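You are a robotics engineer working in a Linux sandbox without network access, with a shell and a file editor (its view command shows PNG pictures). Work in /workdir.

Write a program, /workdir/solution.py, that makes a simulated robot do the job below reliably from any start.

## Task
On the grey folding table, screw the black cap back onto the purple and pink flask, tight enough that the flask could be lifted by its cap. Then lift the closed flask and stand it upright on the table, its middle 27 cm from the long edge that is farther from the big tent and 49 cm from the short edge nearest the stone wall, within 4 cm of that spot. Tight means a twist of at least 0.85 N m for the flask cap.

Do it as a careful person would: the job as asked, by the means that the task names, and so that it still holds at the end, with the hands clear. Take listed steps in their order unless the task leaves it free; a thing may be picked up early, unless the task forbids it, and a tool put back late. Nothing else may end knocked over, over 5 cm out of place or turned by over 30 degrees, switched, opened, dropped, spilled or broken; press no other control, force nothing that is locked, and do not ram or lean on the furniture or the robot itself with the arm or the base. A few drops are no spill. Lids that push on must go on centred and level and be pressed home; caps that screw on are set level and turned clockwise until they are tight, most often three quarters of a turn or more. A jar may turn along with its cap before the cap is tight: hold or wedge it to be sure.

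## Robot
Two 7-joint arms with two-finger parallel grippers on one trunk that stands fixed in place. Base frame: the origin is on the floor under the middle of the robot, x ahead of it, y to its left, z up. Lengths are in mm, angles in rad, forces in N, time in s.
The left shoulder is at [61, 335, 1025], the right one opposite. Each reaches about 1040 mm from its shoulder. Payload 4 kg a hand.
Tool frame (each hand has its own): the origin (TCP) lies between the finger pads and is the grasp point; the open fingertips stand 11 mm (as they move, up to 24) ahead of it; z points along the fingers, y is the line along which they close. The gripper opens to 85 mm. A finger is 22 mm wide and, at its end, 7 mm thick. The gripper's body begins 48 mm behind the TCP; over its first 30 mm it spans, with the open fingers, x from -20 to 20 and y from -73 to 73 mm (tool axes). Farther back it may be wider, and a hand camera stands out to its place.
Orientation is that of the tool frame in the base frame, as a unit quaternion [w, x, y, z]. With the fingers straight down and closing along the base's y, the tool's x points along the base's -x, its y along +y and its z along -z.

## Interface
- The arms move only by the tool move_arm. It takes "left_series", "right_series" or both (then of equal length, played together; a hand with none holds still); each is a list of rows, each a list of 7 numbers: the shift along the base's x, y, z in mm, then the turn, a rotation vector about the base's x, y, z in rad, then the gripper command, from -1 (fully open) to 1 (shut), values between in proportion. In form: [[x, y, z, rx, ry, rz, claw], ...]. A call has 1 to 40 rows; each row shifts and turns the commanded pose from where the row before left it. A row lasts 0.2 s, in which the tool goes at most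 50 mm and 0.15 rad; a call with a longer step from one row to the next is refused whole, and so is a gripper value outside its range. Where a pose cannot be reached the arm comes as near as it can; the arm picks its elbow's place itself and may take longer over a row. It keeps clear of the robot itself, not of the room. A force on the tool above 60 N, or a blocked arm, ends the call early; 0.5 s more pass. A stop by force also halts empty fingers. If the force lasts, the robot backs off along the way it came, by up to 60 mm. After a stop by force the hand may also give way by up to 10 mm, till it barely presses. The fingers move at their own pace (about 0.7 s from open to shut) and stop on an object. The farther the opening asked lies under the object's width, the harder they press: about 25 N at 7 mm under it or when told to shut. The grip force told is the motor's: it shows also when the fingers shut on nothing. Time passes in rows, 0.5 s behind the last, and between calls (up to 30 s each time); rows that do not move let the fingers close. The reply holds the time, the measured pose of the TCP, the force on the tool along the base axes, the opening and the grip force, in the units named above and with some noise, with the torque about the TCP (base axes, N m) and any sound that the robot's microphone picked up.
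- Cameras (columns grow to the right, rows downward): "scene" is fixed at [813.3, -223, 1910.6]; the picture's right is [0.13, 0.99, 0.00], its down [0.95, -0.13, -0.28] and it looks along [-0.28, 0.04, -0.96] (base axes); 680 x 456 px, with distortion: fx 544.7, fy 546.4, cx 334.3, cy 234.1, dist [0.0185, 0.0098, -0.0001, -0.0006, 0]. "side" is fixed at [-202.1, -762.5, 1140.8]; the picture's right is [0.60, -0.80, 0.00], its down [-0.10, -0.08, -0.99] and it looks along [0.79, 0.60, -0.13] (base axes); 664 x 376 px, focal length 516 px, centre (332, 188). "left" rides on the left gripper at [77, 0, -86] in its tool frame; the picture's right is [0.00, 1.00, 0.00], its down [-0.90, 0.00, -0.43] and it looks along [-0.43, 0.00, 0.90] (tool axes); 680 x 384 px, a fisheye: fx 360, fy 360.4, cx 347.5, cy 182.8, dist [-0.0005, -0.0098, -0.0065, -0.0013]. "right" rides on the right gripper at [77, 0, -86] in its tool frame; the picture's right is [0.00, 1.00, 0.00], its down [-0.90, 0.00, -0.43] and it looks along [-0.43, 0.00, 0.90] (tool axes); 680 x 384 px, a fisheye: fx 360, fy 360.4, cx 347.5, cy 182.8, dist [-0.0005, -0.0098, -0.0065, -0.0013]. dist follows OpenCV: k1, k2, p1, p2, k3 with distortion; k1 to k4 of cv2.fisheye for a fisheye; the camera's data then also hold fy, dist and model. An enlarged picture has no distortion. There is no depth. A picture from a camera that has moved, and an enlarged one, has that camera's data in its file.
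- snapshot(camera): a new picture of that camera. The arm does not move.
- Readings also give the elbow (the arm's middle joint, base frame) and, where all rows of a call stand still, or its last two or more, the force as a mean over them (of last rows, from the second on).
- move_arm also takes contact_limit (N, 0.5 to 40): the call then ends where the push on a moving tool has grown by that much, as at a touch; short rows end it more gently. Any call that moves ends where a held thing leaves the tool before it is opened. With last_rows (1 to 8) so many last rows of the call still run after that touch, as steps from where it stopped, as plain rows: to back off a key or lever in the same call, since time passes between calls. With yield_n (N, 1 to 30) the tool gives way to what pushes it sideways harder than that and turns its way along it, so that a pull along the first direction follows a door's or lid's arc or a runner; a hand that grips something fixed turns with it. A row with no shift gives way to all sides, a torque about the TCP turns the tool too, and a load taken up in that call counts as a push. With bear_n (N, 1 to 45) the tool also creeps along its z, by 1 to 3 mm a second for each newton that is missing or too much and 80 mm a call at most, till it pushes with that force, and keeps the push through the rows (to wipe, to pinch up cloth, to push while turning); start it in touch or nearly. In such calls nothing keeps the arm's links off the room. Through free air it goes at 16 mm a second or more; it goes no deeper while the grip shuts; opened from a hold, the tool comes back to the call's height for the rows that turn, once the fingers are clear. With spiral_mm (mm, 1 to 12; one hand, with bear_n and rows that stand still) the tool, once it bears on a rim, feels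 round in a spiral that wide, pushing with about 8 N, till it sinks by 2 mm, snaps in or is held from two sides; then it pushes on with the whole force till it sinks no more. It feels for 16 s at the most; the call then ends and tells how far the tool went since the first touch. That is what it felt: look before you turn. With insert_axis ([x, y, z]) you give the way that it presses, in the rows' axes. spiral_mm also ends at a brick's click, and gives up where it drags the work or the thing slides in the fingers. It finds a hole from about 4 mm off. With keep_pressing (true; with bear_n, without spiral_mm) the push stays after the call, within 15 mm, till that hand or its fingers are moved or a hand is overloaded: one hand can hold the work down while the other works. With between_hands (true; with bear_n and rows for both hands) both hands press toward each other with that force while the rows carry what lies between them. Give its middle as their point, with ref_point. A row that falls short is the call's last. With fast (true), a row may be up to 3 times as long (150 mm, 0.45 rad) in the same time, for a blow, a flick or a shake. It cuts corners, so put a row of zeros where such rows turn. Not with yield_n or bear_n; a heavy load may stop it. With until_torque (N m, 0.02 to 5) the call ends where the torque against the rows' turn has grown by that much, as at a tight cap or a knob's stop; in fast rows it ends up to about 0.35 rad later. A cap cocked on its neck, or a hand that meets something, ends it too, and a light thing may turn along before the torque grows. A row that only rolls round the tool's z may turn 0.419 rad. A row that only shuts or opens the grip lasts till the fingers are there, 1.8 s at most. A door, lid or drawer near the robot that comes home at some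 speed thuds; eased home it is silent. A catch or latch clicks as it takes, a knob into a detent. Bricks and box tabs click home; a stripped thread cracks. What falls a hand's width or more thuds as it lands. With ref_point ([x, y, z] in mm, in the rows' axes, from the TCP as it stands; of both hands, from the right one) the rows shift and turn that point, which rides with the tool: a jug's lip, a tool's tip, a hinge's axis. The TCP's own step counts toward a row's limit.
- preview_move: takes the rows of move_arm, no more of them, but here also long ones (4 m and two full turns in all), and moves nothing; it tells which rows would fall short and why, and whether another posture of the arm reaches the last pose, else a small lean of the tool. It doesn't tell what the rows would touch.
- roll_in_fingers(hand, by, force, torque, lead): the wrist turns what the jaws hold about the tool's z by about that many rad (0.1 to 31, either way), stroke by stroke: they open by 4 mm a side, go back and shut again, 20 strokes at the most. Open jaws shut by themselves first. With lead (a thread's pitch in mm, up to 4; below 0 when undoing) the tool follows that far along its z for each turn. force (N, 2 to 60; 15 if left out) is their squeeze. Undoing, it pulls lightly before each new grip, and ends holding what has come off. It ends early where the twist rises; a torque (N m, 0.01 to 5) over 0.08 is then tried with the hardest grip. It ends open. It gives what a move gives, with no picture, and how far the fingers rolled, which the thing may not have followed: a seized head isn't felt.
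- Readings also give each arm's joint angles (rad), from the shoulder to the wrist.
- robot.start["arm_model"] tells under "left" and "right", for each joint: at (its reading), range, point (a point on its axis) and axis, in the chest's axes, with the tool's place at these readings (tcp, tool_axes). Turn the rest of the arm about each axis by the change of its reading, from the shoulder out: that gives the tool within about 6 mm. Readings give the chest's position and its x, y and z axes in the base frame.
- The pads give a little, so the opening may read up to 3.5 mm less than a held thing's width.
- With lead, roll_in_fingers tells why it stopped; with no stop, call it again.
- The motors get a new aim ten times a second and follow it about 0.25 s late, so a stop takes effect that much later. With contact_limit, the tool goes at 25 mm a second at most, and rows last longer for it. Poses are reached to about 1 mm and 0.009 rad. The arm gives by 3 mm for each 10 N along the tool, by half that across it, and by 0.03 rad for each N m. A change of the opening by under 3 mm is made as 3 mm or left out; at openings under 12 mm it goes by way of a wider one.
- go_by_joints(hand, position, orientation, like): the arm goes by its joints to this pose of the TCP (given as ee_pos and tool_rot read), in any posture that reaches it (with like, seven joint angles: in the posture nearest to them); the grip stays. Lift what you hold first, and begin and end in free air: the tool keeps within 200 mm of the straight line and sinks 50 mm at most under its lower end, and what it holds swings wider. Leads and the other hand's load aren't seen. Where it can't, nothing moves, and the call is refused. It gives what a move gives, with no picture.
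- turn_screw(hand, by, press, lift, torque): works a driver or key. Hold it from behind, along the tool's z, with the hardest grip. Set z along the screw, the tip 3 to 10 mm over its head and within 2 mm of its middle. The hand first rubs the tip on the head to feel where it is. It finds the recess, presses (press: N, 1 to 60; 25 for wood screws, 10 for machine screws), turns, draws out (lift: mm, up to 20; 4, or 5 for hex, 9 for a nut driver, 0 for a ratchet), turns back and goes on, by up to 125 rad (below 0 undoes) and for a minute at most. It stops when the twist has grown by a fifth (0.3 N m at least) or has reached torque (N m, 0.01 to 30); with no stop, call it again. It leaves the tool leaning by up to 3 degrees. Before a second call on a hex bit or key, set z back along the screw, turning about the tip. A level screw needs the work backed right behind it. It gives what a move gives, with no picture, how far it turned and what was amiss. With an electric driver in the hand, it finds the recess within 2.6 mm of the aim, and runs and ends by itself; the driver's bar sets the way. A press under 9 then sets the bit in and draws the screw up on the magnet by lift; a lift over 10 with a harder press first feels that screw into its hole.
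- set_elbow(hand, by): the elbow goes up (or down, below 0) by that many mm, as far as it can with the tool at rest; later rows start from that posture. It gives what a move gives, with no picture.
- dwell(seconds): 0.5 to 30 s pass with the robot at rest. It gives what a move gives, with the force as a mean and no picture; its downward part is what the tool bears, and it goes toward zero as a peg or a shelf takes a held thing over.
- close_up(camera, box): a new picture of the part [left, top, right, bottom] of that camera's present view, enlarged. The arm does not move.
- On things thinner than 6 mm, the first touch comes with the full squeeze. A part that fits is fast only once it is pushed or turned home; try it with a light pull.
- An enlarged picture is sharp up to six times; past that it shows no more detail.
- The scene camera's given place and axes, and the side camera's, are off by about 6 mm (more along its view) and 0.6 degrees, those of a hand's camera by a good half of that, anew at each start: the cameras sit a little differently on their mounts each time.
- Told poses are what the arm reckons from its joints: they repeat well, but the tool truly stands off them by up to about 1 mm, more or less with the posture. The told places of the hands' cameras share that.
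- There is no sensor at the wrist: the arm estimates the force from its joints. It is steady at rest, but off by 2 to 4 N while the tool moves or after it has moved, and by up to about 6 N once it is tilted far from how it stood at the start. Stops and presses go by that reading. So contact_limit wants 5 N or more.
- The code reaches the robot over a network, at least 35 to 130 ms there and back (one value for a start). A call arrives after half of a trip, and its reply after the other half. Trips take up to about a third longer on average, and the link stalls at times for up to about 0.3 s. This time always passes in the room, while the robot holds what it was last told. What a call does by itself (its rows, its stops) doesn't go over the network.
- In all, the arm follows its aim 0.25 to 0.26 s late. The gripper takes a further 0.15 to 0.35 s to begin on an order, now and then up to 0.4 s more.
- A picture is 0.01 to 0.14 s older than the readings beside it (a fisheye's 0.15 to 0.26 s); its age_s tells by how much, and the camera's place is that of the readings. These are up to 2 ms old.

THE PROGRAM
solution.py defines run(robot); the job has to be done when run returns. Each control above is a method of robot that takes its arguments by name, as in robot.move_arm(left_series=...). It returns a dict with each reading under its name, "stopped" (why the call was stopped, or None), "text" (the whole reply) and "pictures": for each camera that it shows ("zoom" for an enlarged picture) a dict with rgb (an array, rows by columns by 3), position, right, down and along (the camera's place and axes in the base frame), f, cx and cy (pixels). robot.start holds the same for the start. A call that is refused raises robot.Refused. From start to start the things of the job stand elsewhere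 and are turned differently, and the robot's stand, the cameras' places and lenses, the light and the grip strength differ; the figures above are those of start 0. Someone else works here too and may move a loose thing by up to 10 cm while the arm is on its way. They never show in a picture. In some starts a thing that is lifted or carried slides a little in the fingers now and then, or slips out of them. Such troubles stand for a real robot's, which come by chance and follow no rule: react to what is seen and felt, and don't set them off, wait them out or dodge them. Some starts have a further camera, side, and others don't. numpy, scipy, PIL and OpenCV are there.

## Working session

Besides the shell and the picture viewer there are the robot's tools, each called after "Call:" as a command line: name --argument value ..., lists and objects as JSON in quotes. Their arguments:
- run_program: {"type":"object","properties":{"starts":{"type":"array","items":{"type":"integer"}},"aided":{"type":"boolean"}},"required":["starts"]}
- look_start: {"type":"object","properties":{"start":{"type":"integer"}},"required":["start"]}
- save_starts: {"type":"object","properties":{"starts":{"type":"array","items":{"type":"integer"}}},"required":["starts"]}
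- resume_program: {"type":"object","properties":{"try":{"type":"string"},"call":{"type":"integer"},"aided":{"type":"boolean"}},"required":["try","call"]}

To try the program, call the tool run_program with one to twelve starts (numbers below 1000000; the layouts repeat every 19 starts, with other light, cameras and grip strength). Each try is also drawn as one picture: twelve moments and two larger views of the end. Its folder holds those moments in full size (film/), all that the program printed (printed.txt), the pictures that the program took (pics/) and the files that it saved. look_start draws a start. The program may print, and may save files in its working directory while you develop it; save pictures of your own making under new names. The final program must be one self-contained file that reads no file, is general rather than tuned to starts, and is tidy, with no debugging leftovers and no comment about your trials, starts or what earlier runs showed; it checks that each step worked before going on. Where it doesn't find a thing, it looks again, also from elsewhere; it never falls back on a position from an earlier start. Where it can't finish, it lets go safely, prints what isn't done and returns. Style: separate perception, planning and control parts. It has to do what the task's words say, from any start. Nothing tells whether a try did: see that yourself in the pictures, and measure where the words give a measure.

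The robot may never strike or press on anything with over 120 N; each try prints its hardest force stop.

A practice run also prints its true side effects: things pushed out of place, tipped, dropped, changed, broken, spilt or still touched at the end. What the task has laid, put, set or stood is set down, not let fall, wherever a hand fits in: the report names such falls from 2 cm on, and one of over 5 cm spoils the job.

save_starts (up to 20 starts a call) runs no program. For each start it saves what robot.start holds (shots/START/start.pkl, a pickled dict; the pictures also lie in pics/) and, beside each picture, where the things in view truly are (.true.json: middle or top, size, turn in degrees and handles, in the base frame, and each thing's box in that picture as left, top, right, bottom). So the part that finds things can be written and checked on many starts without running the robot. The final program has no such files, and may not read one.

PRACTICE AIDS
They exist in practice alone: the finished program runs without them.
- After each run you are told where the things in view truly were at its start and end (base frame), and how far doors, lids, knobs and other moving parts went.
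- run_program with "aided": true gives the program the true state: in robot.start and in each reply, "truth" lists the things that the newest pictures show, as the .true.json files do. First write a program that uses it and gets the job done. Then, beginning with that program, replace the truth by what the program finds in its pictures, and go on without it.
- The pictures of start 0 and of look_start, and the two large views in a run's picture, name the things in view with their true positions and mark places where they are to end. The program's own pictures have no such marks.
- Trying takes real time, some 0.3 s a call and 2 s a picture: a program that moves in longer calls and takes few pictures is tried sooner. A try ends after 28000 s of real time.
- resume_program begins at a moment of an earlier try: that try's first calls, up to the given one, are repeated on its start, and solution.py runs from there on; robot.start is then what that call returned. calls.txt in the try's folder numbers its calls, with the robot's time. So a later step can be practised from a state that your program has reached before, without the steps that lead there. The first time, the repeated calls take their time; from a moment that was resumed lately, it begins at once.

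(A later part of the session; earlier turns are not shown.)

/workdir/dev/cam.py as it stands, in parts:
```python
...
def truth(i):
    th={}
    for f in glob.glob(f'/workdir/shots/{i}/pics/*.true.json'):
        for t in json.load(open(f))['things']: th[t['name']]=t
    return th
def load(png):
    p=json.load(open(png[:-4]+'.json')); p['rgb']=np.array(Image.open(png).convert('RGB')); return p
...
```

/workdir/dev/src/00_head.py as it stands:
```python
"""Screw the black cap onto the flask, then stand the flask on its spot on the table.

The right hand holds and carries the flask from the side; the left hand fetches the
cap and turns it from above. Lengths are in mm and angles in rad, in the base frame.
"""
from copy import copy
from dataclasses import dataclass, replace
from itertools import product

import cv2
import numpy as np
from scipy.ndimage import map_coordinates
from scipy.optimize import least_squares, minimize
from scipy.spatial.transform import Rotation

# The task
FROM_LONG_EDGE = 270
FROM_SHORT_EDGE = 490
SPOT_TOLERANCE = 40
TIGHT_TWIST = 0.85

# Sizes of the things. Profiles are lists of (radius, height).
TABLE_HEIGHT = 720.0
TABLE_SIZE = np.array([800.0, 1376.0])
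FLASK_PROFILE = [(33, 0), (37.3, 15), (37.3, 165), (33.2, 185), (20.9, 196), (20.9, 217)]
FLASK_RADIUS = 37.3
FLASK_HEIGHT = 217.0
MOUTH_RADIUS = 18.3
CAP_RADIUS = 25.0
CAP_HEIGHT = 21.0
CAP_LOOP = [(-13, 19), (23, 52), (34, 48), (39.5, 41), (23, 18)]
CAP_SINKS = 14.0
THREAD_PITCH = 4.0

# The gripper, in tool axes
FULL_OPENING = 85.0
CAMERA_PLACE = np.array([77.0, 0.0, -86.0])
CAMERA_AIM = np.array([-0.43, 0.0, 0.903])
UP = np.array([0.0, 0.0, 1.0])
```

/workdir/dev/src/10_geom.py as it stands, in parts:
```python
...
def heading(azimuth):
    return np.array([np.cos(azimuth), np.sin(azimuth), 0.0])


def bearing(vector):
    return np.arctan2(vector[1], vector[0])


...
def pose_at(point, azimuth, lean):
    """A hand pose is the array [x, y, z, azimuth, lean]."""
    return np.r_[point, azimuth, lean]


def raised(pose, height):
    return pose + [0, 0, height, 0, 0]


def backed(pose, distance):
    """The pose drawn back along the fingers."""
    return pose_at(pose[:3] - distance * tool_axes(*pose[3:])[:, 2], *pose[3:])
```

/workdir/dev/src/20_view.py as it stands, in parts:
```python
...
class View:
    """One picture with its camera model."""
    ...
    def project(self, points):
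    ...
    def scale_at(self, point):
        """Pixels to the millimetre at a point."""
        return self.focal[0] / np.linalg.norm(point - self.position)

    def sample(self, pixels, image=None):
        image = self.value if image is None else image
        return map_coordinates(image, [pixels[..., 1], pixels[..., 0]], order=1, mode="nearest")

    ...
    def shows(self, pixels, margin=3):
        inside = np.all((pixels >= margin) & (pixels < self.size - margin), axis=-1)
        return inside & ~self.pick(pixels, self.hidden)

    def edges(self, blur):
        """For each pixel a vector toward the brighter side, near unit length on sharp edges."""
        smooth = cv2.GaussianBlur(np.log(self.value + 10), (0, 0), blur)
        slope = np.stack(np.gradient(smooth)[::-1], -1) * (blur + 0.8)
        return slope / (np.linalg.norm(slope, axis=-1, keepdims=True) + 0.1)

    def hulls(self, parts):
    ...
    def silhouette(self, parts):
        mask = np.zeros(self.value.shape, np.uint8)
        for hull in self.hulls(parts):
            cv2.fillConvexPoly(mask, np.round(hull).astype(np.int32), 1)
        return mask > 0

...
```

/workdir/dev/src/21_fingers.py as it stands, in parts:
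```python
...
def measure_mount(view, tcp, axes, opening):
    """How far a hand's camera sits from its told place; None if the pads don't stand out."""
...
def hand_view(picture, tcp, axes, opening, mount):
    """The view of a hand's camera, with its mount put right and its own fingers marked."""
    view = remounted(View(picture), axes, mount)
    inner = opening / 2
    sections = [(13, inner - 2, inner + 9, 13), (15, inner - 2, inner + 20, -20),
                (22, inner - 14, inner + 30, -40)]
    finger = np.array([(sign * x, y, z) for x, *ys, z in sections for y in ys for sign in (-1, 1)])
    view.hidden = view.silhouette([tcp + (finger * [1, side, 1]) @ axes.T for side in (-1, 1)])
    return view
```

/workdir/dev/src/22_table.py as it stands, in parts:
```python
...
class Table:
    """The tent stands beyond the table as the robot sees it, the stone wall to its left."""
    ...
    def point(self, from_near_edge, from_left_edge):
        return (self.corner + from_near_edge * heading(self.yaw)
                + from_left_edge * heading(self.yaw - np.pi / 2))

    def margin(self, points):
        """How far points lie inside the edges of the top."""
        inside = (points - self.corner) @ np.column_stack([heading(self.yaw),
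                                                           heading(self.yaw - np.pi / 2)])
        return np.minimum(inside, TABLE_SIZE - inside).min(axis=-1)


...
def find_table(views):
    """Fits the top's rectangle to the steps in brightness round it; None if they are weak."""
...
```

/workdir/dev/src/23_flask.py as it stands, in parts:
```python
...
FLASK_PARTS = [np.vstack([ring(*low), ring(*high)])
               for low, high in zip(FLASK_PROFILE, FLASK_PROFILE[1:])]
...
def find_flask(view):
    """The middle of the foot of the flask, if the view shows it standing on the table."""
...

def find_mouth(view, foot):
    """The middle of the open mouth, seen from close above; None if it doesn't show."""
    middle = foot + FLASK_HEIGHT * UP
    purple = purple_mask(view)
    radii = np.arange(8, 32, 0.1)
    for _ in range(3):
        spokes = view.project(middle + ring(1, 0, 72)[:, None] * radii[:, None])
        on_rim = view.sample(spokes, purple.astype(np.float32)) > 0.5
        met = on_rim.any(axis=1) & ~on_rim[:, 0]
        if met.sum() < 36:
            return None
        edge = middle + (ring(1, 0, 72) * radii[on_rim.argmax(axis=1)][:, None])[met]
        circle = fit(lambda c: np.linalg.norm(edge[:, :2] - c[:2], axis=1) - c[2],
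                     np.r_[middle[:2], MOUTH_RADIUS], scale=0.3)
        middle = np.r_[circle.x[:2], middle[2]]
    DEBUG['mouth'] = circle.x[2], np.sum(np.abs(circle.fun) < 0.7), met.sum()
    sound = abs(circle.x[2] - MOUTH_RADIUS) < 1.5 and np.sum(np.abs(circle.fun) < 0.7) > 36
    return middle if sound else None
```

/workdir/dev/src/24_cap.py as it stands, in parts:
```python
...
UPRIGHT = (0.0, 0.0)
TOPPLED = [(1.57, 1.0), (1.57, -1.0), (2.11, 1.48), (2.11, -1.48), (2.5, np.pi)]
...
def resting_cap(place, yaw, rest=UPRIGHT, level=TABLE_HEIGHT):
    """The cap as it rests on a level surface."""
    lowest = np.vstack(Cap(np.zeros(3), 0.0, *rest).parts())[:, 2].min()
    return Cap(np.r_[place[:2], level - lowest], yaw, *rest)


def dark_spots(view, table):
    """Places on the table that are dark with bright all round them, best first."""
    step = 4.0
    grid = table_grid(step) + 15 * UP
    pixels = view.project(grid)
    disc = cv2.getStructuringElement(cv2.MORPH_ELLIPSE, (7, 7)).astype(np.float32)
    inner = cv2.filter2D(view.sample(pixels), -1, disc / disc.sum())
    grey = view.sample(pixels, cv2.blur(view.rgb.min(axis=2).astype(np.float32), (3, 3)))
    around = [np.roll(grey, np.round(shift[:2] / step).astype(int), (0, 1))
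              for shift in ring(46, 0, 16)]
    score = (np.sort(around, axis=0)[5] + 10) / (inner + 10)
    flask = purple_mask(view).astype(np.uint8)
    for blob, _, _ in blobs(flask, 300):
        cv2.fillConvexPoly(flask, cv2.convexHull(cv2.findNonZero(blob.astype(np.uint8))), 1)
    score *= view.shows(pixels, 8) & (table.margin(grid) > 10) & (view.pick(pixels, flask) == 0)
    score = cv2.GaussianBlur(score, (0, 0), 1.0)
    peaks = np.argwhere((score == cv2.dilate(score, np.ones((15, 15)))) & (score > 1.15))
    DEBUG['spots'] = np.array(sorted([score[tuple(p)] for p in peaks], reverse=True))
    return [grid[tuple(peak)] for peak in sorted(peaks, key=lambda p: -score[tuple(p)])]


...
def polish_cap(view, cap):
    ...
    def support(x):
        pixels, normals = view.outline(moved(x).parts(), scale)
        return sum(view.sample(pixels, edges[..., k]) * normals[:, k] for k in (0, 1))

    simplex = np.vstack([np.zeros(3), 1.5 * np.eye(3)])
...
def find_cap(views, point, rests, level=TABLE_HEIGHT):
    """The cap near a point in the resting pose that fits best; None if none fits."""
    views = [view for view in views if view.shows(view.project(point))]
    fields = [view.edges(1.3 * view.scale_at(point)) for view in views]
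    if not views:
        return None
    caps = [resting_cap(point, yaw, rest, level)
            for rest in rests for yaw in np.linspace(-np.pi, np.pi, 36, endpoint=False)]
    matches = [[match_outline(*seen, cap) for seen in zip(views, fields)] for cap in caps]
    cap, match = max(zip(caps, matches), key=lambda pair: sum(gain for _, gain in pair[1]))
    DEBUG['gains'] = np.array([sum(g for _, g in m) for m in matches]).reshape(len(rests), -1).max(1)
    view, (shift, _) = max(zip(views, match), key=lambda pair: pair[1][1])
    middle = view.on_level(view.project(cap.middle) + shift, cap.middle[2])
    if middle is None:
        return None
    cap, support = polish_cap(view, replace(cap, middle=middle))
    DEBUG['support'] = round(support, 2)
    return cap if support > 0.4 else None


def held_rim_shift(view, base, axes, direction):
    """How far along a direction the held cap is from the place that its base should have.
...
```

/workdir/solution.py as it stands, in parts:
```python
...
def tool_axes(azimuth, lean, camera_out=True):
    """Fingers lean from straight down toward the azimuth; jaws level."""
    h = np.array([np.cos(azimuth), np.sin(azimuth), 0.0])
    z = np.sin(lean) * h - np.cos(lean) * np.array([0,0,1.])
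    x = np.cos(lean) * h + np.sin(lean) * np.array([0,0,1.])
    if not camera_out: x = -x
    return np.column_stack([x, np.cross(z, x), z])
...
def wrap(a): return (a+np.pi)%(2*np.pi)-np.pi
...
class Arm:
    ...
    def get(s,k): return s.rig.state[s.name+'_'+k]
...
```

View /workdir/dev/m.png

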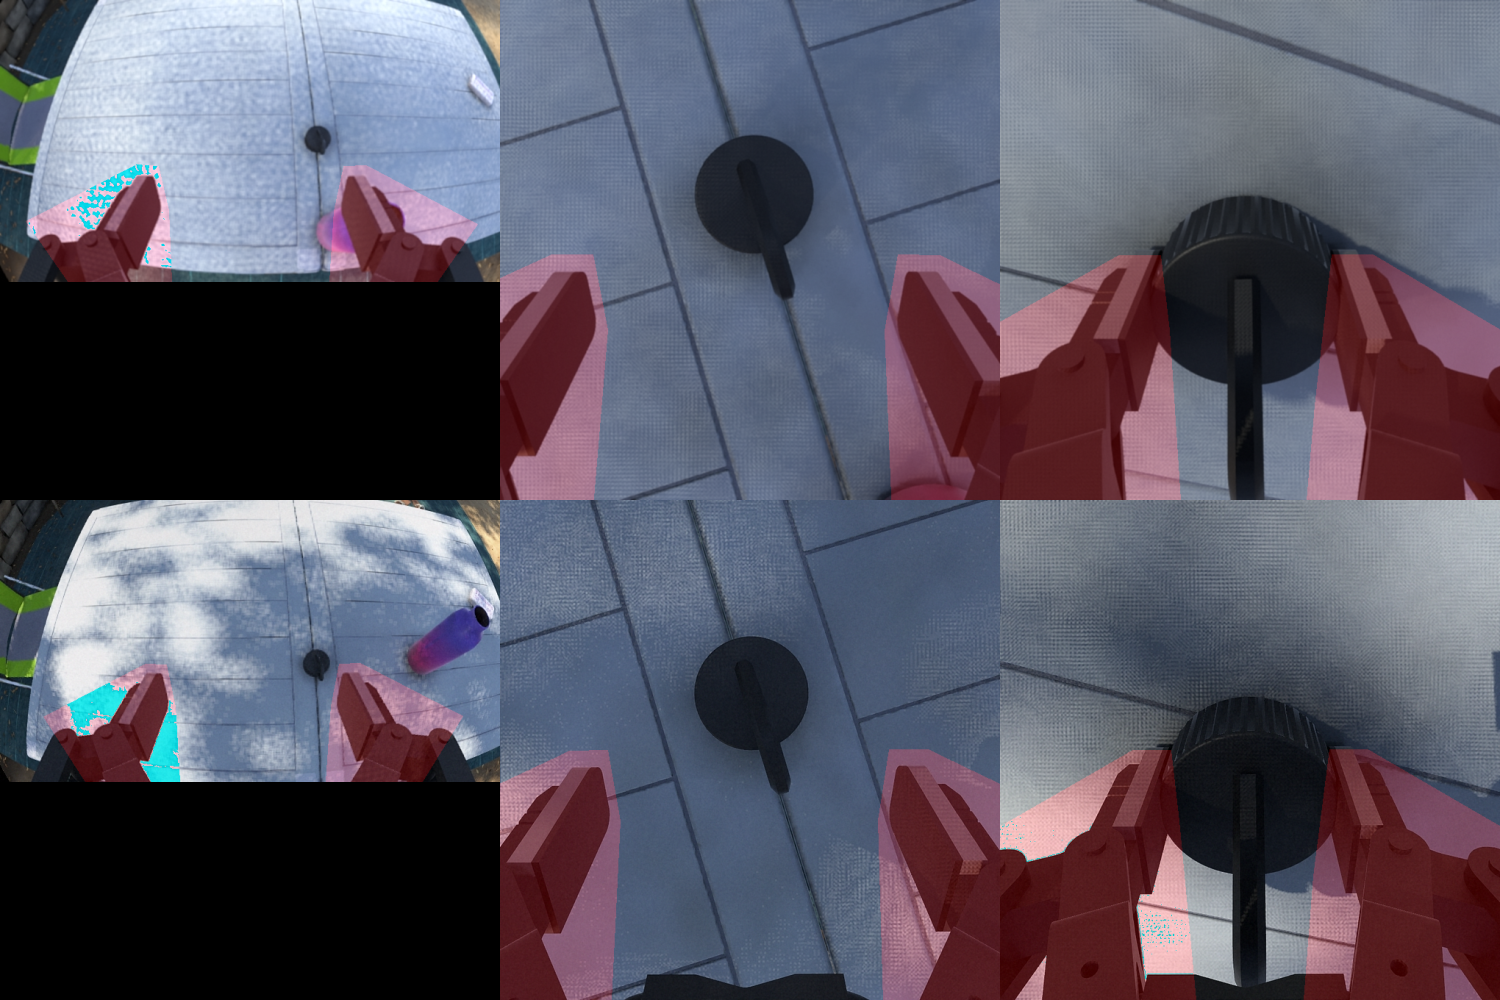

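```bash
cd /workdir/dev/src; python - <<'E'
s=open('21_fingers.py').read()
s=s.replace("""[(13, inner - 2, inner + 9, 13), (15, inner - 2, inner + 20, -20),
                (22, inner - 14, inner + 30, -40)]""","""[(12, inner - 1, inner + 8, 12), (12, inner - 1, inner + 16, -20),
                (18, inner - 6, inner + 26, -40), (20, inner - 10, 75, -60)]""")
open('21_fingers.py','w').write(s)
s=open('24_cap.py').read()
a=s.index("    flask = purple_mask"); b=s.index("    score = cv2.GaussianBlur(score")
s=s[:a]+"    score *= view.shows(pixels, 8) & (table.margin(grid) > 20)\n"+s[b:]
s=s.replace("score > 1.15","score > 1.3")
s=s.replace("""        return sum(view.sample(pixels, edges[..., k]) * normals[:, k] for k in (0, 1))
""","""        slope = np.column_stack([view.sample(pixels, edges[..., k]) for k in (0, 1)])
        return np.where(view.shows(pixels), np.sum(slope * normals, axis=1), 0.3)
""")
s=s.replace("support > 0.4","support > 0.52")
open('24_cap.py','w').write(s)
s=open('20_view.py').read()
s=s.replace("""        return slope / (np.linalg.norm(slope, axis=-1, keepdims=True) + 0.1)
""","""        slope[self.hidden] = 0
        return slope / (np.linalg.norm(slope, axis=-1, keepdims=True) + 0.1)
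""")
open('20_view.py','w').write(s)
s=open('23_flask.py').read()
s=s.replace('''def find_mouth(''','''def without_flask(view, foot):
    """The view with the flask marked as hiding what lies behind it."""
    marked = copy(view)
    marked.hidden = view.hidden | view.silhouette([foot + part * [1.12, 1.12, 1.02]
                                                   for part in FLASK_PARTS])
    return marked


def find_mouth(''')
open('23_flask.py','w').write(s)
E
cat > 30_plan.py <<'E'
# ======================================================================================
# Planning
# ======================================================================================

SHOULDER = {"left": np.array([61.0, 335.0, 1025.0]), "right": np.array([61.0, -335.0, 1025.0])}
WRIST_BEHIND_TCP = 309.0
WRIST_NEAREST, WRIST_FARTHEST = 300.0, 715.0
LEAN_RANGE = (-0.5, 1.15)
SIDE_LEAN = np.pi / 2 - 0.1

# Balls (x, y, z, radius, in tool axes) that enclose the open hand, its camera and the wrist
HAND_BALLS = np.array([(0, side * y, z, radius) for side in (-1, 1)
                       for y, z, radius in [(46, 4, 15), (50, -22, 20), (52, -58, 27)]]
                      + [(0, 0, -80, 38), (0, 0, -120, 42), (77, 0, -95, 35), (50, 0, -125, 35)]
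                      + [(0, 0, -z, 52) for z in range(170, 380, 45)], float)

TRAVEL_HEIGHT = TABLE_HEIGHT + 320
CAP_BELOW_TCP = 23.5
FLASK_BELOW_TCP = 98.0
FLASK_AZIMUTH = 0.9
SEATING_AZIMUTH = 2.2
CAP_STANDOFFS = (130, 65)
FLASK_STANDOFFS = (160, 75)

# Places picked for the arms' reach: where the cap is put on, where the cap waits for
# that, and where the flask may wait while the cap is fetched
WORK_SPOT = np.array([650.0, 100.0, TABLE_HEIGHT])
CAP_SPOTS = [np.array([x, y, TABLE_HEIGHT]) for x, y in [(680, 300), (660, 380), (690, 250)]]
FLASK_SPOTS = [np.array([x, y, TABLE_HEIGHT])
               for x, y in [(680, -280), (820, -280), (620, -150), (900, -100), (850, 100)]]

# Hand poses from which the cameras overlook the table
LOOKOUTS = {
    "left": [np.array(pose) for pose in [(600, 120, 1100, 0, 0.85), (590, 320, 1080, 0, 0.7),
                                         (640, 0, 1120, -0.5, 1.0), (560, 400, 1100, 0.3, 0.6),
                                         (720, 250, 1100, 0, 1.1)]],
    "right": [np.array(pose) for pose in [(560, -380, 1120, 0.5, 1.0), (600, -240, 1100, 0.2, 0.7),
                                          (700, -380, 1100, 0.9, 1.1), (560, -200, 1120, 0.7, 1.0),
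                                          (600, -420, 1100, 0, 0.8)]]}
READY_POSTURE = {"left": [0.9, 0.2, 0.4, 1.8, 0.7, 0.5, -1.1],
                 "right": [-0.8, 0.1, -0.3, 2.0, 1.9, -0.9, -1.3]}


@dataclass
class Scene:
    table: Table
    flask: np.ndarray
    cap: Cap
    cap_on_flask: bool = False


@dataclass
class Transfer:
    """A hand takes a thing at one pose, lifts it and puts it down at another."""
    hand: str
    take: np.ndarray
    put: np.ndarray
    lift: float

    def carry(self):
        return [raised(self.take, self.lift), raised(self.put, self.lift)]


def wrist_offset(hand, pose):
    return backed(pose, WRIST_BEHIND_TCP)[:3] - SHOULDER[hand]


def in_reach(hand, poses):
    return all(WRIST_NEAREST - 1 < np.linalg.norm(wrist_offset(hand, pose)) < WRIST_FARTHEST
               for pose in poses)


def overhead(hand, pose):
    """The pose at travel height, moved toward or from the shoulder as far as reach asks."""
    high = raised(pose, TRAVEL_HEIGHT - pose[2])
    offset = wrist_offset(hand, high)
    out = np.hypot(*offset[:2])
    allowed = np.clip(out, WRIST_NEAREST, np.sqrt((WRIST_FARTHEST - 15) ** 2 - offset[2] ** 2))
    return high + np.r_[(allowed / out - 1) * offset[:2], 0, 0, 0]


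def route(hand, start, goal):
    """Poses that lead to a goal: directly if it is near, else over the top of all things."""
    if gap(start, goal) < 120 and abs(start[3] - goal[3]) < 0.7:
        return [goal]
    return [overhead(hand, pose) for pose in (start, goal) if pose[2] < TRAVEL_HEIGHT] + [goal]


def along_path(poses, count=8):
    return np.vstack([np.linspace(a, b, count) for a, b in zip(poses, poses[1:])])


def hand_clearance(poses, foot, radius, height):
    """Least distance between the hand on a path and an upright cylinder."""
    middles = np.array([pose[:3] + HAND_BALLS[:, :3] @ tool_axes(*pose[3:]).T
                        for pose in along_path(poses)]) - foot
    beside = np.maximum(np.linalg.norm(middles[..., :2], axis=-1) - radius, 0)
    above = np.maximum(middles[..., 2] - height, 0)
    return np.min(np.hypot(beside, above) - HAND_BALLS[:, 3])


def clears_flask(poses, foot):
    return hand_clearance(poses, foot, FLASK_RADIUS, FLASK_HEIGHT) > 15


def passes_by(start, end, obstacle, distance):
    """Whether a straight way keeps its distance from a point, or at least comes no nearer."""
    nearest = min(gap(point, obstacle) for point in np.linspace(start[:3], end[:3], 30))
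    return nearest > min(distance, gap(start, obstacle) - 1)


def cap_grip(middle, azimuth, lean):
    """The pose that has the cap between the fingertips, with these just clear of the table."""
    lowest = TABLE_HEIGHT + 2.5 + 10 * np.cos(lean) + 11 * abs(np.sin(lean))
    return backed(pose_at([*middle[:2], max(middle[2], lowest)], azimuth, lean), 11)


def upright_cap_ways(cap, toward):
    """(cost, azimuth, lean, lean at the end) of the grips that keep off the loop."""
    for azimuth, lean in product(toward + np.arange(-1.2, 1.3, 0.1), (0.5, 0.25, 0.75, 1.0)):
        off_loop = abs(wrap(2 * (azimuth - cap.yaw))) / 2
        loop_is_ahead = np.cos(azimuth - cap.yaw) > 0
        if off_loop < (0.9 if loop_is_ahead or lean < 0.3 else 0.55):
            yield 0.5 * (azimuth - toward) ** 2 + off_loop ** 2 + abs(lean - 0.5), azimuth, lean, lean


def toppled_cap_ways(cap, toward):
    """The same for a toppled cap: the hand changes its lean so as to right it."""
    for sign, lean in product((1, -1), np.linspace(*LEAN_RANGE, 9)):
        azimuth = toward + wrap(cap.yaw + (sign < 0) * np.pi - toward)
        end_lean = np.clip(lean + sign * cap.tilt, *LEAN_RANGE)
        tilt_left = cap.tilt - abs(end_lean - lean)
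        yield max(tilt_left, 0.3) + 0.1 * abs(lean), azimuth, lean, end_lean


def cap_transfers(scene, hand, start, standoff):
    """Ways of standing the cap on a waiting spot, best first, each with its whole path."""
    cap = scene.cap
    toward = bearing(cap.middle - SHOULDER[hand])
    ways = (toppled_cap_ways if cap.tilt else upright_cap_ways)(cap, toward)
    for _, azimuth, lean, end_lean in sorted(ways):
        take = cap_grip(cap.middle, azimuth, lean)
        entry = [start, *route(hand, start, backed(take, standoff)), take]
        if not (in_reach(hand, entry[1:]) and clears_flask(entry, scene.flask)):
            continue
        for spot, swing in product(CAP_SPOTS, (0, -1.2, 1.2)):
            put = cap_grip(spot, bearing(spot - SHOULDER[hand]) + swing, end_lean)
            transfer = Transfer(hand, take, put, 55 if cap.tilt else 20)
            rest = [take, *transfer.carry(), put, overhead(hand, put)]
            if (scene.table.margin(spot) > 80 and in_reach(hand, rest)
                    and clears_flask(rest, scene.flask) and passes_by(take, put, scene.flask, 100)):
                yield transfer, entry[1:] + rest[1:]
                break


def lifting_grip(cap):
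    """The grip from straight above, with the loop between the fingers."""
    azimuth = (cap.yaw - SEATING_AZIMUTH) % np.pi + SEATING_AZIMUTH - np.pi
    return cap_grip(cap.middle, azimuth, 0.0)


def over_mouth(mouth, height):
    """The pose that holds the cap's open side at a height over the flask's mouth."""
    return pose_at(mouth + (CAP_BELOW_TCP + height) * UP, SEATING_AZIMUTH, 0.0)


def lifting_path(grip, mouth):
    turned = raised(grip, FLASK_HEIGHT + 30) + [0, 0, 0, (SEATING_AZIMUTH - grip[3]) * 0.6, 0]
    return [grip, turned, over_mouth(mouth, 30)]


def cap_is_handy(cap):
    """Whether the left hand can lift the cap from straight above onto the work spot."""
    path = lifting_path(lifting_grip(cap), WORK_SPOT + FLASK_HEIGHT * UP)
    return (not cap.tilt and cap.middle[1] > WORK_SPOT[1] + 110 and in_reach("left", path)
            and clears_flask(path[:2], WORK_SPOT))


def flask_grip(foot, azimuth):
    return pose_at(foot + FLASK_BELOW_TCP * UP, azimuth, SIDE_LEAN)


def flask_transfers(scene, spots, start, standoff):
    """Ways of carrying the flask to one of some spots, best first, each with its whole path."""
    cap_foot = np.r_[scene.cap.middle[:2], TABLE_HEIGHT]
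    azimuths = sorted(np.arange(-0.3, 1.9, 0.15), key=lambda a: abs(a - FLASK_AZIMUTH))
    for spot, azimuth in product(spots, azimuths):
        take = flask_grip(scene.flask, azimuth)
        entry = [start, *route("right", start, backed(take, standoff))]
        if not (in_reach("right", [*entry[1:], take]) and clears_flask(entry, scene.flask)):
            continue
        for end_azimuth in azimuths:
            transfer = Transfer("right", take, flask_grip(spot, end_azimuth), 25)
            path = [*entry, take, *transfer.carry(), transfer.put,
                    backed(transfer.put, FLASK_STANDOFFS[0])]
            clear = scene.cap_on_flask or (passes_by(take, spot, cap_foot, 100)
                                           and hand_clearance(path, cap_foot, 45, 56) > 3)
            if scene.table.margin(spot) > 80 and in_reach("right", path[1:]) and clear:
                yield transfer, path[1:]
                break


def parking_spots(scene):
    """Spots for the flask from which it doesn't hinder fetching the cap."""
    return [spot for spot in FLASK_SPOTS if gap(spot, scene.flask) > 50
            and any(any(cap_transfers(replace(scene, flask=spot), hand, LOOKOUTS[hand][0],
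                                      CAP_STANDOFFS[0])) for hand in SHOULDER)]


E
cat > 40_control.py <<'E'
# ======================================================================================
# Control
# ======================================================================================

ROW_SECONDS = 0.2
MOST_ROWS = 40
LAST_JOINT_END = 2.95


class Setback(Exception):
    """A step didn't work; the job may go on after a fresh look."""


class Link:
    """Calls the robot and keeps its latest readings."""

    def __init__(self, robot):
        self.robot = robot
        self.readings = dict(robot.start)
        self.at_rest = False

    def call(self, control, **arguments):
        try:
            reply = getattr(self.robot, control)(**arguments)
        except self.robot.Refused as refusal:
            raise Setback(f"{control} was refused: {refusal}") from refusal
        self.readings.update(reply)
        return reply

    def drive(self, control, **arguments):
        self.at_rest = False
        return self.call(control, **arguments)

    def settle(self):
        if not self.at_rest:
            self.call("dwell", seconds=0.5)
            self.at_rest = True


class Arm:
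    def __init__(self, link, name):
        self.link, self.name = link, name
        self.claw = -1.0
        self.azimuth = 0.0
        self.mount = None
        self.lens = None

    def read(self, key):
        return self.link.readings[f"{self.name}_{key}"]

    @property
    def position(self):
        return np.array(self.read("ee_pos"), float)

    @property
    def axes(self):
        return Rotation.from_quat(np.roll(self.read("tool_rot"), -1)).as_matrix()

    @property
    def pose(self):
        axes = self.axes
        self.azimuth += wrap(np.arctan2(axes[0, 1], -axes[1, 1]) - self.azimuth)
        return pose_at(self.position, self.azimuth, np.arctan2(axes[2, 0], -axes[2, 2]))

    @property
    def room_to_turn(self):
        """How far the wrist can still turn clockwise."""
        return LAST_JOINT_END - self.read("joint angles")[6]

    def holds(self, width):
        return self.claw > 0 and -5 < self.read("opening") - width < 3

    # ---- Moving

    def rows_through(self, poses):
        position, axes, rows = self.position, self.axes, []
        for pose in poses:
            next_axes = tool_axes(*pose[3:])
            twist = Rotation.from_matrix(next_axes @ axes.T).as_rotvec()
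            rows.append(np.r_[pose[:3] - position, twist, self.claw].tolist())
            position, axes = pose[:3], next_axes
        return rows

    def play(self, rows, **options):
        """Runs rows; gives the reason why they were stopped, or None."""
        self.azimuth = self.pose[3] + sum(row[5] for row in rows) / 2
        return self.link.drive("move_arm", **{f"{self.name}_series": rows}, **options)["stopped"]

    def can_follow(self, path):
        rows = self.rows_through(along_path([self.pose, *path], 4)[1:][:MOST_ROWS])
        reply = self.link.call("preview_move", **{f"{self.name}_series": rows})
        return f"{self.name} hand would fall short" not in reply

    def move(self, *path, speed=200.0, touch=None):
        """Goes smoothly through poses. With a touch force, tells whether it met something."""
        poses = np.array([self.pose, *path])
        legs = np.diff(poses, axis=0)
        seconds = np.maximum(np.linalg.norm(legs[:, :3], axis=1) / speed,
                             np.linalg.norm(legs[:, 3:], axis=1) / 0.65)
        marks = np.r_[0, np.cumsum(seconds + 1e-6)]
        count = int(marks[-1] / ROW_SECONDS)
        pace = np.r_[0.33, 0.67, np.ones(count), 0.67, 0.33] if count else np.ones(1)
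        steps = np.column_stack([np.interp(np.cumsum(pace) / pace.sum() * marks[-1], marks, column)
                                 for column in poses.T])
        options = {"contact_limit": touch} if touch else {}
        for first in range(0, len(steps), MOST_ROWS):
            stopped = self.play(self.rows_through(steps[first:first + MOST_ROWS]), **options)
            if stopped and touch and "left the tool" not in stopped:
                return True
            if stopped:
                raise Setback(f"the {self.name} hand was stopped: {stopped}")
        miss = self.pose - poses[-1]
        if np.linalg.norm(miss[:3]) > 10 or np.linalg.norm(miss[3:]) > 0.1:
            raise Setback(f"the {self.name} hand fell short of its aim")
        return False

    def travel(self, goal):
        if not np.allclose(self.pose, goal, atol=[3, 3, 3, 0.03, 0.03]):
            self.move(*route(self.name, self.pose, goal))

    def take_posture(self, pose, posture):
        quaternion = np.roll(Rotation.from_matrix(tool_axes(*pose[3:])).as_quat(), 1)
        self.link.drive("go_by_joints", hand=self.name, position=pose[:3].tolist(),
                        orientation=quaternion.tolist(), like=posture)
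        self.azimuth = pose[3]

    def lower(self, expected):
        """Goes down till what it holds rests on something, about at the expected height."""
        for _ in range(3):
            height = self.position[2]
            met = self.move(raised(self.pose, expected - 5 - height), speed=25, touch=6)
            if not met or self.position[2] < expected + 3 or height - self.position[2] < 3:
                return

    def turn_clockwise(self, angle, **options):
        count = min(MOST_ROWS, int(np.ceil(abs(angle) / 0.12)))
        step = float(np.clip(angle / count, -0.12, 0.12))
        return self.play([[0, 0, 0, 0, 0, -step, self.claw]] * count, **options)

    def stay(self, **options):
        return self.play([[0, 0, 0, 0, 0, 0, self.claw]] * 2, **options)

    def open(self):
        if self.claw > -1:
            self.claw = -1.0
            self.stay()

    def shut_on(self, width, thing):
        self.claw = 1.0
        self.stay()
        if not self.holds(width):
            raise Setback(f"the {self.name} hand didn't get hold of the {thing}")

    # ---- Looking

    def picture(self, box=None):
        self.link.settle()
        if box is None:
            return self.link.call("snapshot", camera=self.name)["pictures"][self.name]
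        return self.link.call("close_up", camera=self.name, box=box)["pictures"]["zoom"]

    def box_around(self, point, radius):
        """The part of the camera's picture that shows a ball; None if it lies outside."""
        local = (point - self.position) @ self.axes
        middle, half = self.lens.project(local), radius * self.lens.scale_at(local)
        box = np.clip([middle - half, middle + half], 0, self.lens.size - 1)
        return box.ravel().astype(int).tolist() if self.lens.shows(middle, 8) else None

    def look(self, at=None, radius=75.0):
        """A view from the hand's camera, enlarged round a point if one is given and in sight."""
        picture = self.picture(None if at is None else self.box_around(at, radius))
        mount = np.zeros(4) if self.mount is None else self.mount
        return hand_view(picture, self.position, self.axes, self.read("opening"), mount)

    def calibrate(self):
        """Measures the camera's mount on the open fingers, once that is possible."""
        if self.lens is None:
            self.lens = View(self.picture())
            self.lens.position = (self.lens.position - self.position) @ self.axes
            self.lens.axes = self.lens.axes @ self.axes
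        if self.mount is None:
            view = View(self.picture(self.box_around(self.position + 10 * self.axes[:, 0], 58)))
            self.mount = measure_mount(view, self.position, self.axes, self.read("opening"))
            DEBUG['log']('mount', self.name, self.mount)


E
cat > 50_job.py <<'E'
# ======================================================================================
# The job
# ======================================================================================

TWIST_AIM = 1.45 * TIGHT_TWIST
TWIST_PER_RAD = 4.5
LEAST_TURN = 2.5
LIFT_HEIGHT = 58.0


class Job:
    def __init__(self, robot):
        self.link = Link(robot)
        self.left, self.right = Arm(self.link, "left"), Arm(self.link, "right")
        self.scene = Scene(None, None, None)
        self.turned = 0.0
        self.cap_tight = False
        self.flask_placed = False

    # ---- Looking about

    def get_ready(self):
        for arm in (self.right, self.left):
            arm.take_posture(LOOKOUTS[arm.name][0], READY_POSTURE[arm.name])

    def overviews(self):
        """Both hands' views from where they are, then from one pair of lookouts after another."""
        for poses in [(), *zip(LOOKOUTS["right"][::-1], LOOKOUTS["left"][::-1])]:
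            for arm, pose in zip((self.right, self.left), poses):
                arm.travel(pose)
            self.right.calibrate()
            self.left.calibrate()
            yield [self.right.look(), self.left.look()]

    def survey(self):
        """Finds the table, the flask and, unless it is known to be on the flask, the cap."""
        scene, all_views, flask = self.scene, [], None
        for views in self.overviews():
            all_views += views
            scene.table = scene.table or find_table(all_views)
            flask = next((foot for foot in map(find_flask, views) if foot is not None), flask)
            DEBUG['log']('survey', scene.table, DEBUG.get('table'), flask, DEBUG.get('flask'))
            if scene.table is None or flask is None:
                continue
            scene.flask = flask
            if scene.cap_on_flask or self.search_cap(views):
                return
        missing = "table" if scene.table is None else "standing flask" if flask is None else "cap"
        raise Setback(f"the {missing} wasn't found")

    def search_cap(self, views):
        scene = self.scene
        for view in views[::-1]:
            for spot in dark_spots(without_flask(view, scene.flask), scene.table)[:3]:
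                close_ups = [without_flask(arm.look(spot), scene.flask)
                             for arm in (self.left, self.right)]
                scene.cap = find_cap(close_ups, spot, [UPRIGHT, *TOPPLED])
                DEBUG['log']('search', spot, DEBUG.get('spots'), scene.cap, DEBUG.get('gains'), DEBUG.get('support'))
                if scene.cap:
                    return True
        return False

    def look_at_cap(self, arm):
        known = self.scene.cap
        seen = find_cap([arm.look(known.middle)], known.middle, [UPRIGHT, *TOPPLED])
        DEBUG['log']('cap', seen, DEBUG.get('gains'), DEBUG.get('support'))
        if seen is None:
            raise Setback("the cap isn't where it was")
        self.scene.cap = seen
        return seen.middle - known.middle

    def look_at_flask(self):
        seen = find_flask(self.right.look())
        DEBUG['log']('flask', seen, DEBUG.get('flask'))
        if seen is None:
            raise Setback("the flask isn't seen standing where it was")
        shift, self.scene.flask = seen - self.scene.flask, seen
        return shift

    # ---- Carrying

    @staticmethod
    def first_workable(arm, transfers):
        return next((transfer for transfer, path in islice(transfers, 12) if arm.can_follow(path)),
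                    None)

    def plan_cap(self, arm, standoff):
        return self.first_workable(arm, cap_transfers(self.scene, arm.name, arm.pose, standoff))

    def plan_flask(self, spots, standoff):
        transfers = flask_transfers(self.scene, spots, self.right.pose, standoff)
        transfer = self.first_workable(self.right, transfers)
        if transfer is None:
            raise Setback("there is no clear way to carry the flask")
        return transfer

    def grip_cap(self, arm, grip):
        arm.move(backed(grip, 18))
        if arm.move(grip, speed=40, touch=10) and np.linalg.norm(arm.position - grip[:3]) > 3:
            raise Setback("the fingers met something on their way round the cap")
        arm.shut_on(2 * CAP_RADIUS, "cap")

    def fetch_cap(self, arm):
        """Stands the cap where the left hand can take it from straight above."""
        for standoff in CAP_STANDOFFS:
            transfer = self.plan_cap(arm, standoff)
            if transfer is None:
                raise Setback("there is no clear way to fetch the cap")
            *way, near = route(arm.name, arm.pose, backed(transfer.take, standoff))
            if way:
                arm.move(*way)
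                self.check_flask_stayed()
            arm.move(near)
            shift = self.look_at_cap(arm)
        if np.linalg.norm(shift) > 12:
            raise Setback("the cap has moved")
        transfer.take[:2] += shift[:2]
        self.grip_cap(arm, transfer.take)
        arm.move(*transfer.carry(), speed=140)
        arm.lower(transfer.put[2])
        arm.open()
        self.withdraw()

    def check_flask_stayed(self):
        for arm in (self.right, self.left):
            seen = find_flask(arm.look())
            if seen is not None:
                if gap(seen, self.scene.flask) > 15:
                    raise Setback("the flask has moved")
                return

    def take_flask(self, spots):
        """Grips the flask in a way that lets it be carried to one of the spots."""
        arm = self.right
        far, near = FLASK_STANDOFFS
        for standoff in (far, far, far, near):
            transfer = self.plan_flask(spots, standoff)
            if np.linalg.norm(arm.position - backed(transfer.take, standoff)[:3]) > 25:
                arm.travel(backed(transfer.take, standoff))
                shift = self.look_at_flask()
        if np.linalg.norm(shift) > 12:
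            raise Setback("the flask has moved")
        transfer.take[:3] += shift
        arm.move(backed(transfer.take, near - 10), transfer.take, speed=90)
        arm.shut_on(2 * FLASK_RADIUS, "flask")
        return transfer

    def carry_flask(self, transfer, lift):
        """Lifts, carries and sets down the flask; tells whether it stayed put in the fingers."""
        arm = self.right
        arm.move(raised(transfer.take, lift), speed=70)
        arm.move(raised(transfer.put, transfer.lift), speed=110)
        arm.lower(transfer.put[2])
        slide = arm.position[2] - transfer.put[2]
        arm.open()
        self.scene.flask = np.r_[arm.position[:2], TABLE_HEIGHT]
        return slide < 12

    def bring_cap_near(self):
        while_left = 6
        for _ in range(while_left):
            if self.scene.cap_on_flask or cap_is_handy(self.scene.cap):
                return
            arm = next((arm for arm in (self.left, self.right)
                        if self.plan_cap(arm, CAP_STANDOFFS[0])), None)
            if arm is not self.left:
                self.left.travel(LOOKOUTS["left"][3])
            if arm:
                self.fetch_cap(arm)
            else:
                transfer = self.take_flask(parking_spots(self.scene))
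                self.carry_flask(transfer, transfer.lift)
                self.withdraw()
            self.survey()
        raise Setback("the cap couldn't be stood within reach")

    def hold_flask_for_capping(self):
        arm = self.right
        transfer = self.take_flask([WORK_SPOT])
        if gap(self.scene.flask, WORK_SPOT) > 20:
            self.carry_flask(transfer, transfer.lift)
            self.look_at_flask()
            if gap(self.scene.flask, WORK_SPOT) > 20:
                raise Setback("the flask didn't arrive on the work spot")
            arm.move(flask_grip(self.scene.flask, arm.pose[3]), speed=60)
            arm.shut_on(2 * FLASK_RADIUS, "flask")

    # ---- Putting the cap on

    def look_at_mouth(self):
        top = self.scene.flask + FLASK_HEIGHT * UP
        for height in (15, 45):
            self.left.travel(over_mouth(top, height))
            mouth = find_mouth(self.left.look(top, 55), self.scene.flask)
            DEBUG['log']('mouth', mouth, DEBUG.get('mouth'))
            if mouth is not None:
                return mouth
        raise Setback("the flask's open mouth isn't seen")

    def held_cap_shift(self, base, direction):
        """How far the cap's base is from a place in the tool, along one of the tool's axes."""
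        arm = self.left
        view = arm.look(arm.position + arm.axes @ base, 50)
        shift = held_rim_shift(view, arm.position + arm.axes @ base, arm.axes, arm.axes[:, direction])
        DEBUG['log']('held', direction, shift, DEBUG.get('rim'))
        return shift or 0.0

    def seat_cap(self):
        """Lifts the cap onto the flask's neck and leaves it there, sunk onto the thread."""
        arm = self.left
        mouth = self.look_at_mouth()
        for standoff in (CAP_STANDOFFS[0], CAP_STANDOFFS[1]):
            arm.travel(backed(lifting_grip(self.scene.cap), standoff))
            shift = self.look_at_cap(arm)
            if not cap_is_handy(self.scene.cap):
                raise Setback("the cap is no longer within reach")
        self.grip_cap(arm, cap_grip(self.scene.cap.middle, arm.pose[3], 0.0))
        grip = arm.pose
        base = np.array([0, 0, grip[2] - TABLE_HEIGHT])
        base[0] = self.held_cap_shift(base, 0)
        aim = mouth - base[0] * heading(SEATING_AZIMUTH)
        arm.move(*lifting_path(grip, aim)[1:], over_mouth(aim, 16), speed=220)
        for offset in ([0, 0, 0], [3, 0, 0], [-3, 0, 0], [0, 3, 0], [0, -3, 0]):
            if self.sink_cap(aim + offset, base):
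                self.scene.cap_on_flask = True
                middle = arm.position + arm.axes @ base
                arm.open()
                return middle
            arm.move(over_mouth(aim, 16), speed=60)
        arm.move(*lifting_path(grip, aim)[:0:-1], raised(grip, 20))
        arm.lower(grip[2])
        raise Setback("the cap didn't go over the neck")

    def sink_cap(self, aim, base):
        arm = self.left
        if gap(arm.position, aim) > 0.6:
            arm.move(over_mouth(aim, 16), speed=60)
        arm.move(over_mouth(aim, -CAP_SINKS - 4), speed=20, touch=7)
        sunk_below = aim[2] - 0.6 * CAP_SINKS + base[2]
        if arm.position[2] > sunk_below:
            sunk_below += max(0.0, self.held_cap_shift(base, 2))
        if arm.position[2] > sunk_below:
            arm.stay(bear_n=8, spiral_mm=5)
        if not arm.holds(2 * CAP_RADIUS):
            raise Setback("the cap has slipped from the fingers")
        return arm.position[2] < sunk_below

    # ---- Screwing it down

    def twists(self):
        """The twist about the flask's axis as each hand feels it."""
        self.link.settle()
        return np.array([self.left.read("moment")[2], -self.right.read("moment")[2]])

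    def grip_seated_cap(self, middle, azimuth):
        arm = self.left
        sunk = CAP_SINKS + THREAD_PITCH * min(self.turned / (2 * np.pi), 1.0)
        grip = pose_at([*middle[:2], TABLE_HEIGHT + FLASK_HEIGHT - sunk + CAP_BELOW_TCP], azimuth, 0)
        if abs(azimuth - arm.pose[3]) > 0.2:
            arm.move(raised(arm.pose, 55), raised(grip, 55), raised(grip, 15))
        arm.move(grip, speed=40, touch=10)
        arm.shut_on(2 * CAP_RADIUS, "cap")

    def turn_stroke(self):
        """Turns the held cap till it is tight or the wrist is at its end, then lets go.

        Gives the twist that it ended with.
        """
        arm = self.left
        zero, start, twist, slack = self.twists(), arm.pose[3], 0.0, np.inf
        while twist < TWIST_AIM and arm.room_to_turn > 0.1:
            if slack > 0.5:
                if arm.turn_clockwise(arm.room_to_turn, bear_n=8, until_torque=0.4):
                    slack = 0.0
            else:
                step = np.clip((TWIST_AIM + 0.05 - twist) / TWIST_PER_RAD, 0.03, 0.12)
                arm.turn_clockwise(step)
                slack += step if twist < 0.25 else 0.0
            felt = self.twists()
            twist = max(np.mean(felt - zero), np.max(felt - zero) - 0.3)
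            DEBUG['log']('twist', felt - zero, start - arm.pose[3], arm.position)
        self.turned += start - arm.pose[3]
        felt = self.twists()
        arm.open()
        DEBUG['log']('released', felt - self.twists(), self.turned)
        return min(twist, np.mean(felt - self.twists()))

    def screw_cap_down(self, middle):
        arm = self.left
        azimuth = arm.pose[3]
        for _ in range(8):
            self.grip_seated_cap(middle, azimuth)
            twist = self.turn_stroke()
            if twist > 1.2 * TIGHT_TWIST:
                self.cap_tight = True
                return
            middle = arm.position
            azimuth = arm.pose[3] + (np.pi if arm.room_to_turn < 1 else 0)
        raise Setback("the cap doesn't get tight")

    # ---- The steps of the task

    def close_flask(self):
        self.survey()
        self.bring_cap_near()
        self.left.travel(LOOKOUTS["left"][1])
        self.hold_flask_for_capping()
        self.screw_cap_down(self.seat_cap())
        self.left.travel(LOOKOUTS["left"][3])

    def place_flask(self):
        arm = self.right
        spot = self.scene.table.point(FROM_LONG_EDGE, FROM_SHORT_EDGE)
        if arm.holds(2 * FLASK_RADIUS):
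            arm.open()
            arm.move(backed(arm.pose, FLASK_STANDOFFS[0]), speed=100)
            self.look_at_flask()
        else:
            self.survey()
        set_down = self.carry_flask(self.take_flask([spot]), LIFT_HEIGHT)
        arm.move(backed(arm.pose, FLASK_STANDOFFS[0]), speed=100)
        self.look_at_flask()
        if not set_down:
            raise Setback("the flask slid in the fingers before it was set down")
        if gap(self.scene.flask, spot) > SPOT_TOLERANCE / 2:
            raise Setback("the flask stands off its spot")
        self.flask_placed = True

    def withdraw(self):
        """Sets down what the hands hold, lets go and takes them out of the way."""
        left, right = self.left, self.right
        if left.holds(2 * CAP_RADIUS) and not self.scene.cap_on_flask:
            left.lower(cap_grip(np.zeros(3), 0, left.pose[4])[2])
        left.open()
        if left.position[2] < TRAVEL_HEIGHT + 20:
            left.move(raised(left.pose, 60), *route("left", left.pose, LOOKOUTS["left"][1]))
        if right.holds(2 * FLASK_RADIUS):
            right.lower(TABLE_HEIGHT + FLASK_BELOW_TCP)
        right.open()
        if self.scene.flask is not None and gap(right.position, self.scene.flask) < 100:
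            right.move(backed(right.pose, 110), speed=100)
        right.travel(LOOKOUTS["right"][0])

    def persist(self, step, is_done, attempts):
        for _ in range(attempts):
            if is_done():
                break
            try:
                step()
            except Setback as setback:
                print(f"Setback: {setback}.")
                self.withdraw()
        return is_done()


def run(robot):
    job = Job(robot)
    try:
        job.get_ready()
        if job.persist(job.close_flask, lambda: job.cap_tight, 8):
            job.persist(job.place_flask, lambda: job.flask_placed, 5)
        job.withdraw()
    except Setback as setback:
        print(f"Stopped: {setback}.")
    if not job.cap_tight:
        print("Not done: the cap isn't screwed tight and the flask isn't on its spot.")
    elif not job.flask_placed:
        print("Not done: the cap is tight, but the flask isn't on its spot.")
    else:
        print("Done: the cap is tight and the flask stands on its spot.")
E
sed -i 's/^from itertools import product/from itertools import islice, product/' 00_head.py
cd ..; cat > debug_tail.py <<'E'


# ---- development logging
import json as _json, traceback as _tb
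np.set_printoptions(precision=2, suppress=True, linewidth=200, legacy='1.25')
_LOG = open('log.txt', 'w')
def _log(*a): print(*a, file=_LOG, flush=True)
DEBUG = {'log': lambda *a: _log('   >', *a)}
class _Spy:
    def __init__(s, robot):
        s.r = robot; s.start = robot.start; s.Refused = robot.Refused; s.n = 0; s.st = dict(robot.start)
    def __getattr__(s, name):
        def call(**kw):
            r = getattr(s.r, name)(**kw); s.n += 1; s.st.update(r)
            hand = kw.get('hand') or kw.get('camera') or ('left' if 'left_series' in kw else 'right' if 'right_series' in kw else None)
            extra = [l[:150] for l in r['text'].split('\n') if not l.startswith(('clock', 'left_', 'right_', 'chest')) and 'joints allow' not in l]
            tr = [(t['centre'], t['yaw'], t['tilt']) for t in r.get('truth', []) if 'flask' in t['name']]
            opts = {k: v for k, v in kw.items() if k in ('contact_limit', 'bear_n', 'spiral_mm', 'until_torque')}
            if name == 'preview_move': _log(f'#{s.n} preview', hand, *extra)
            elif hand:
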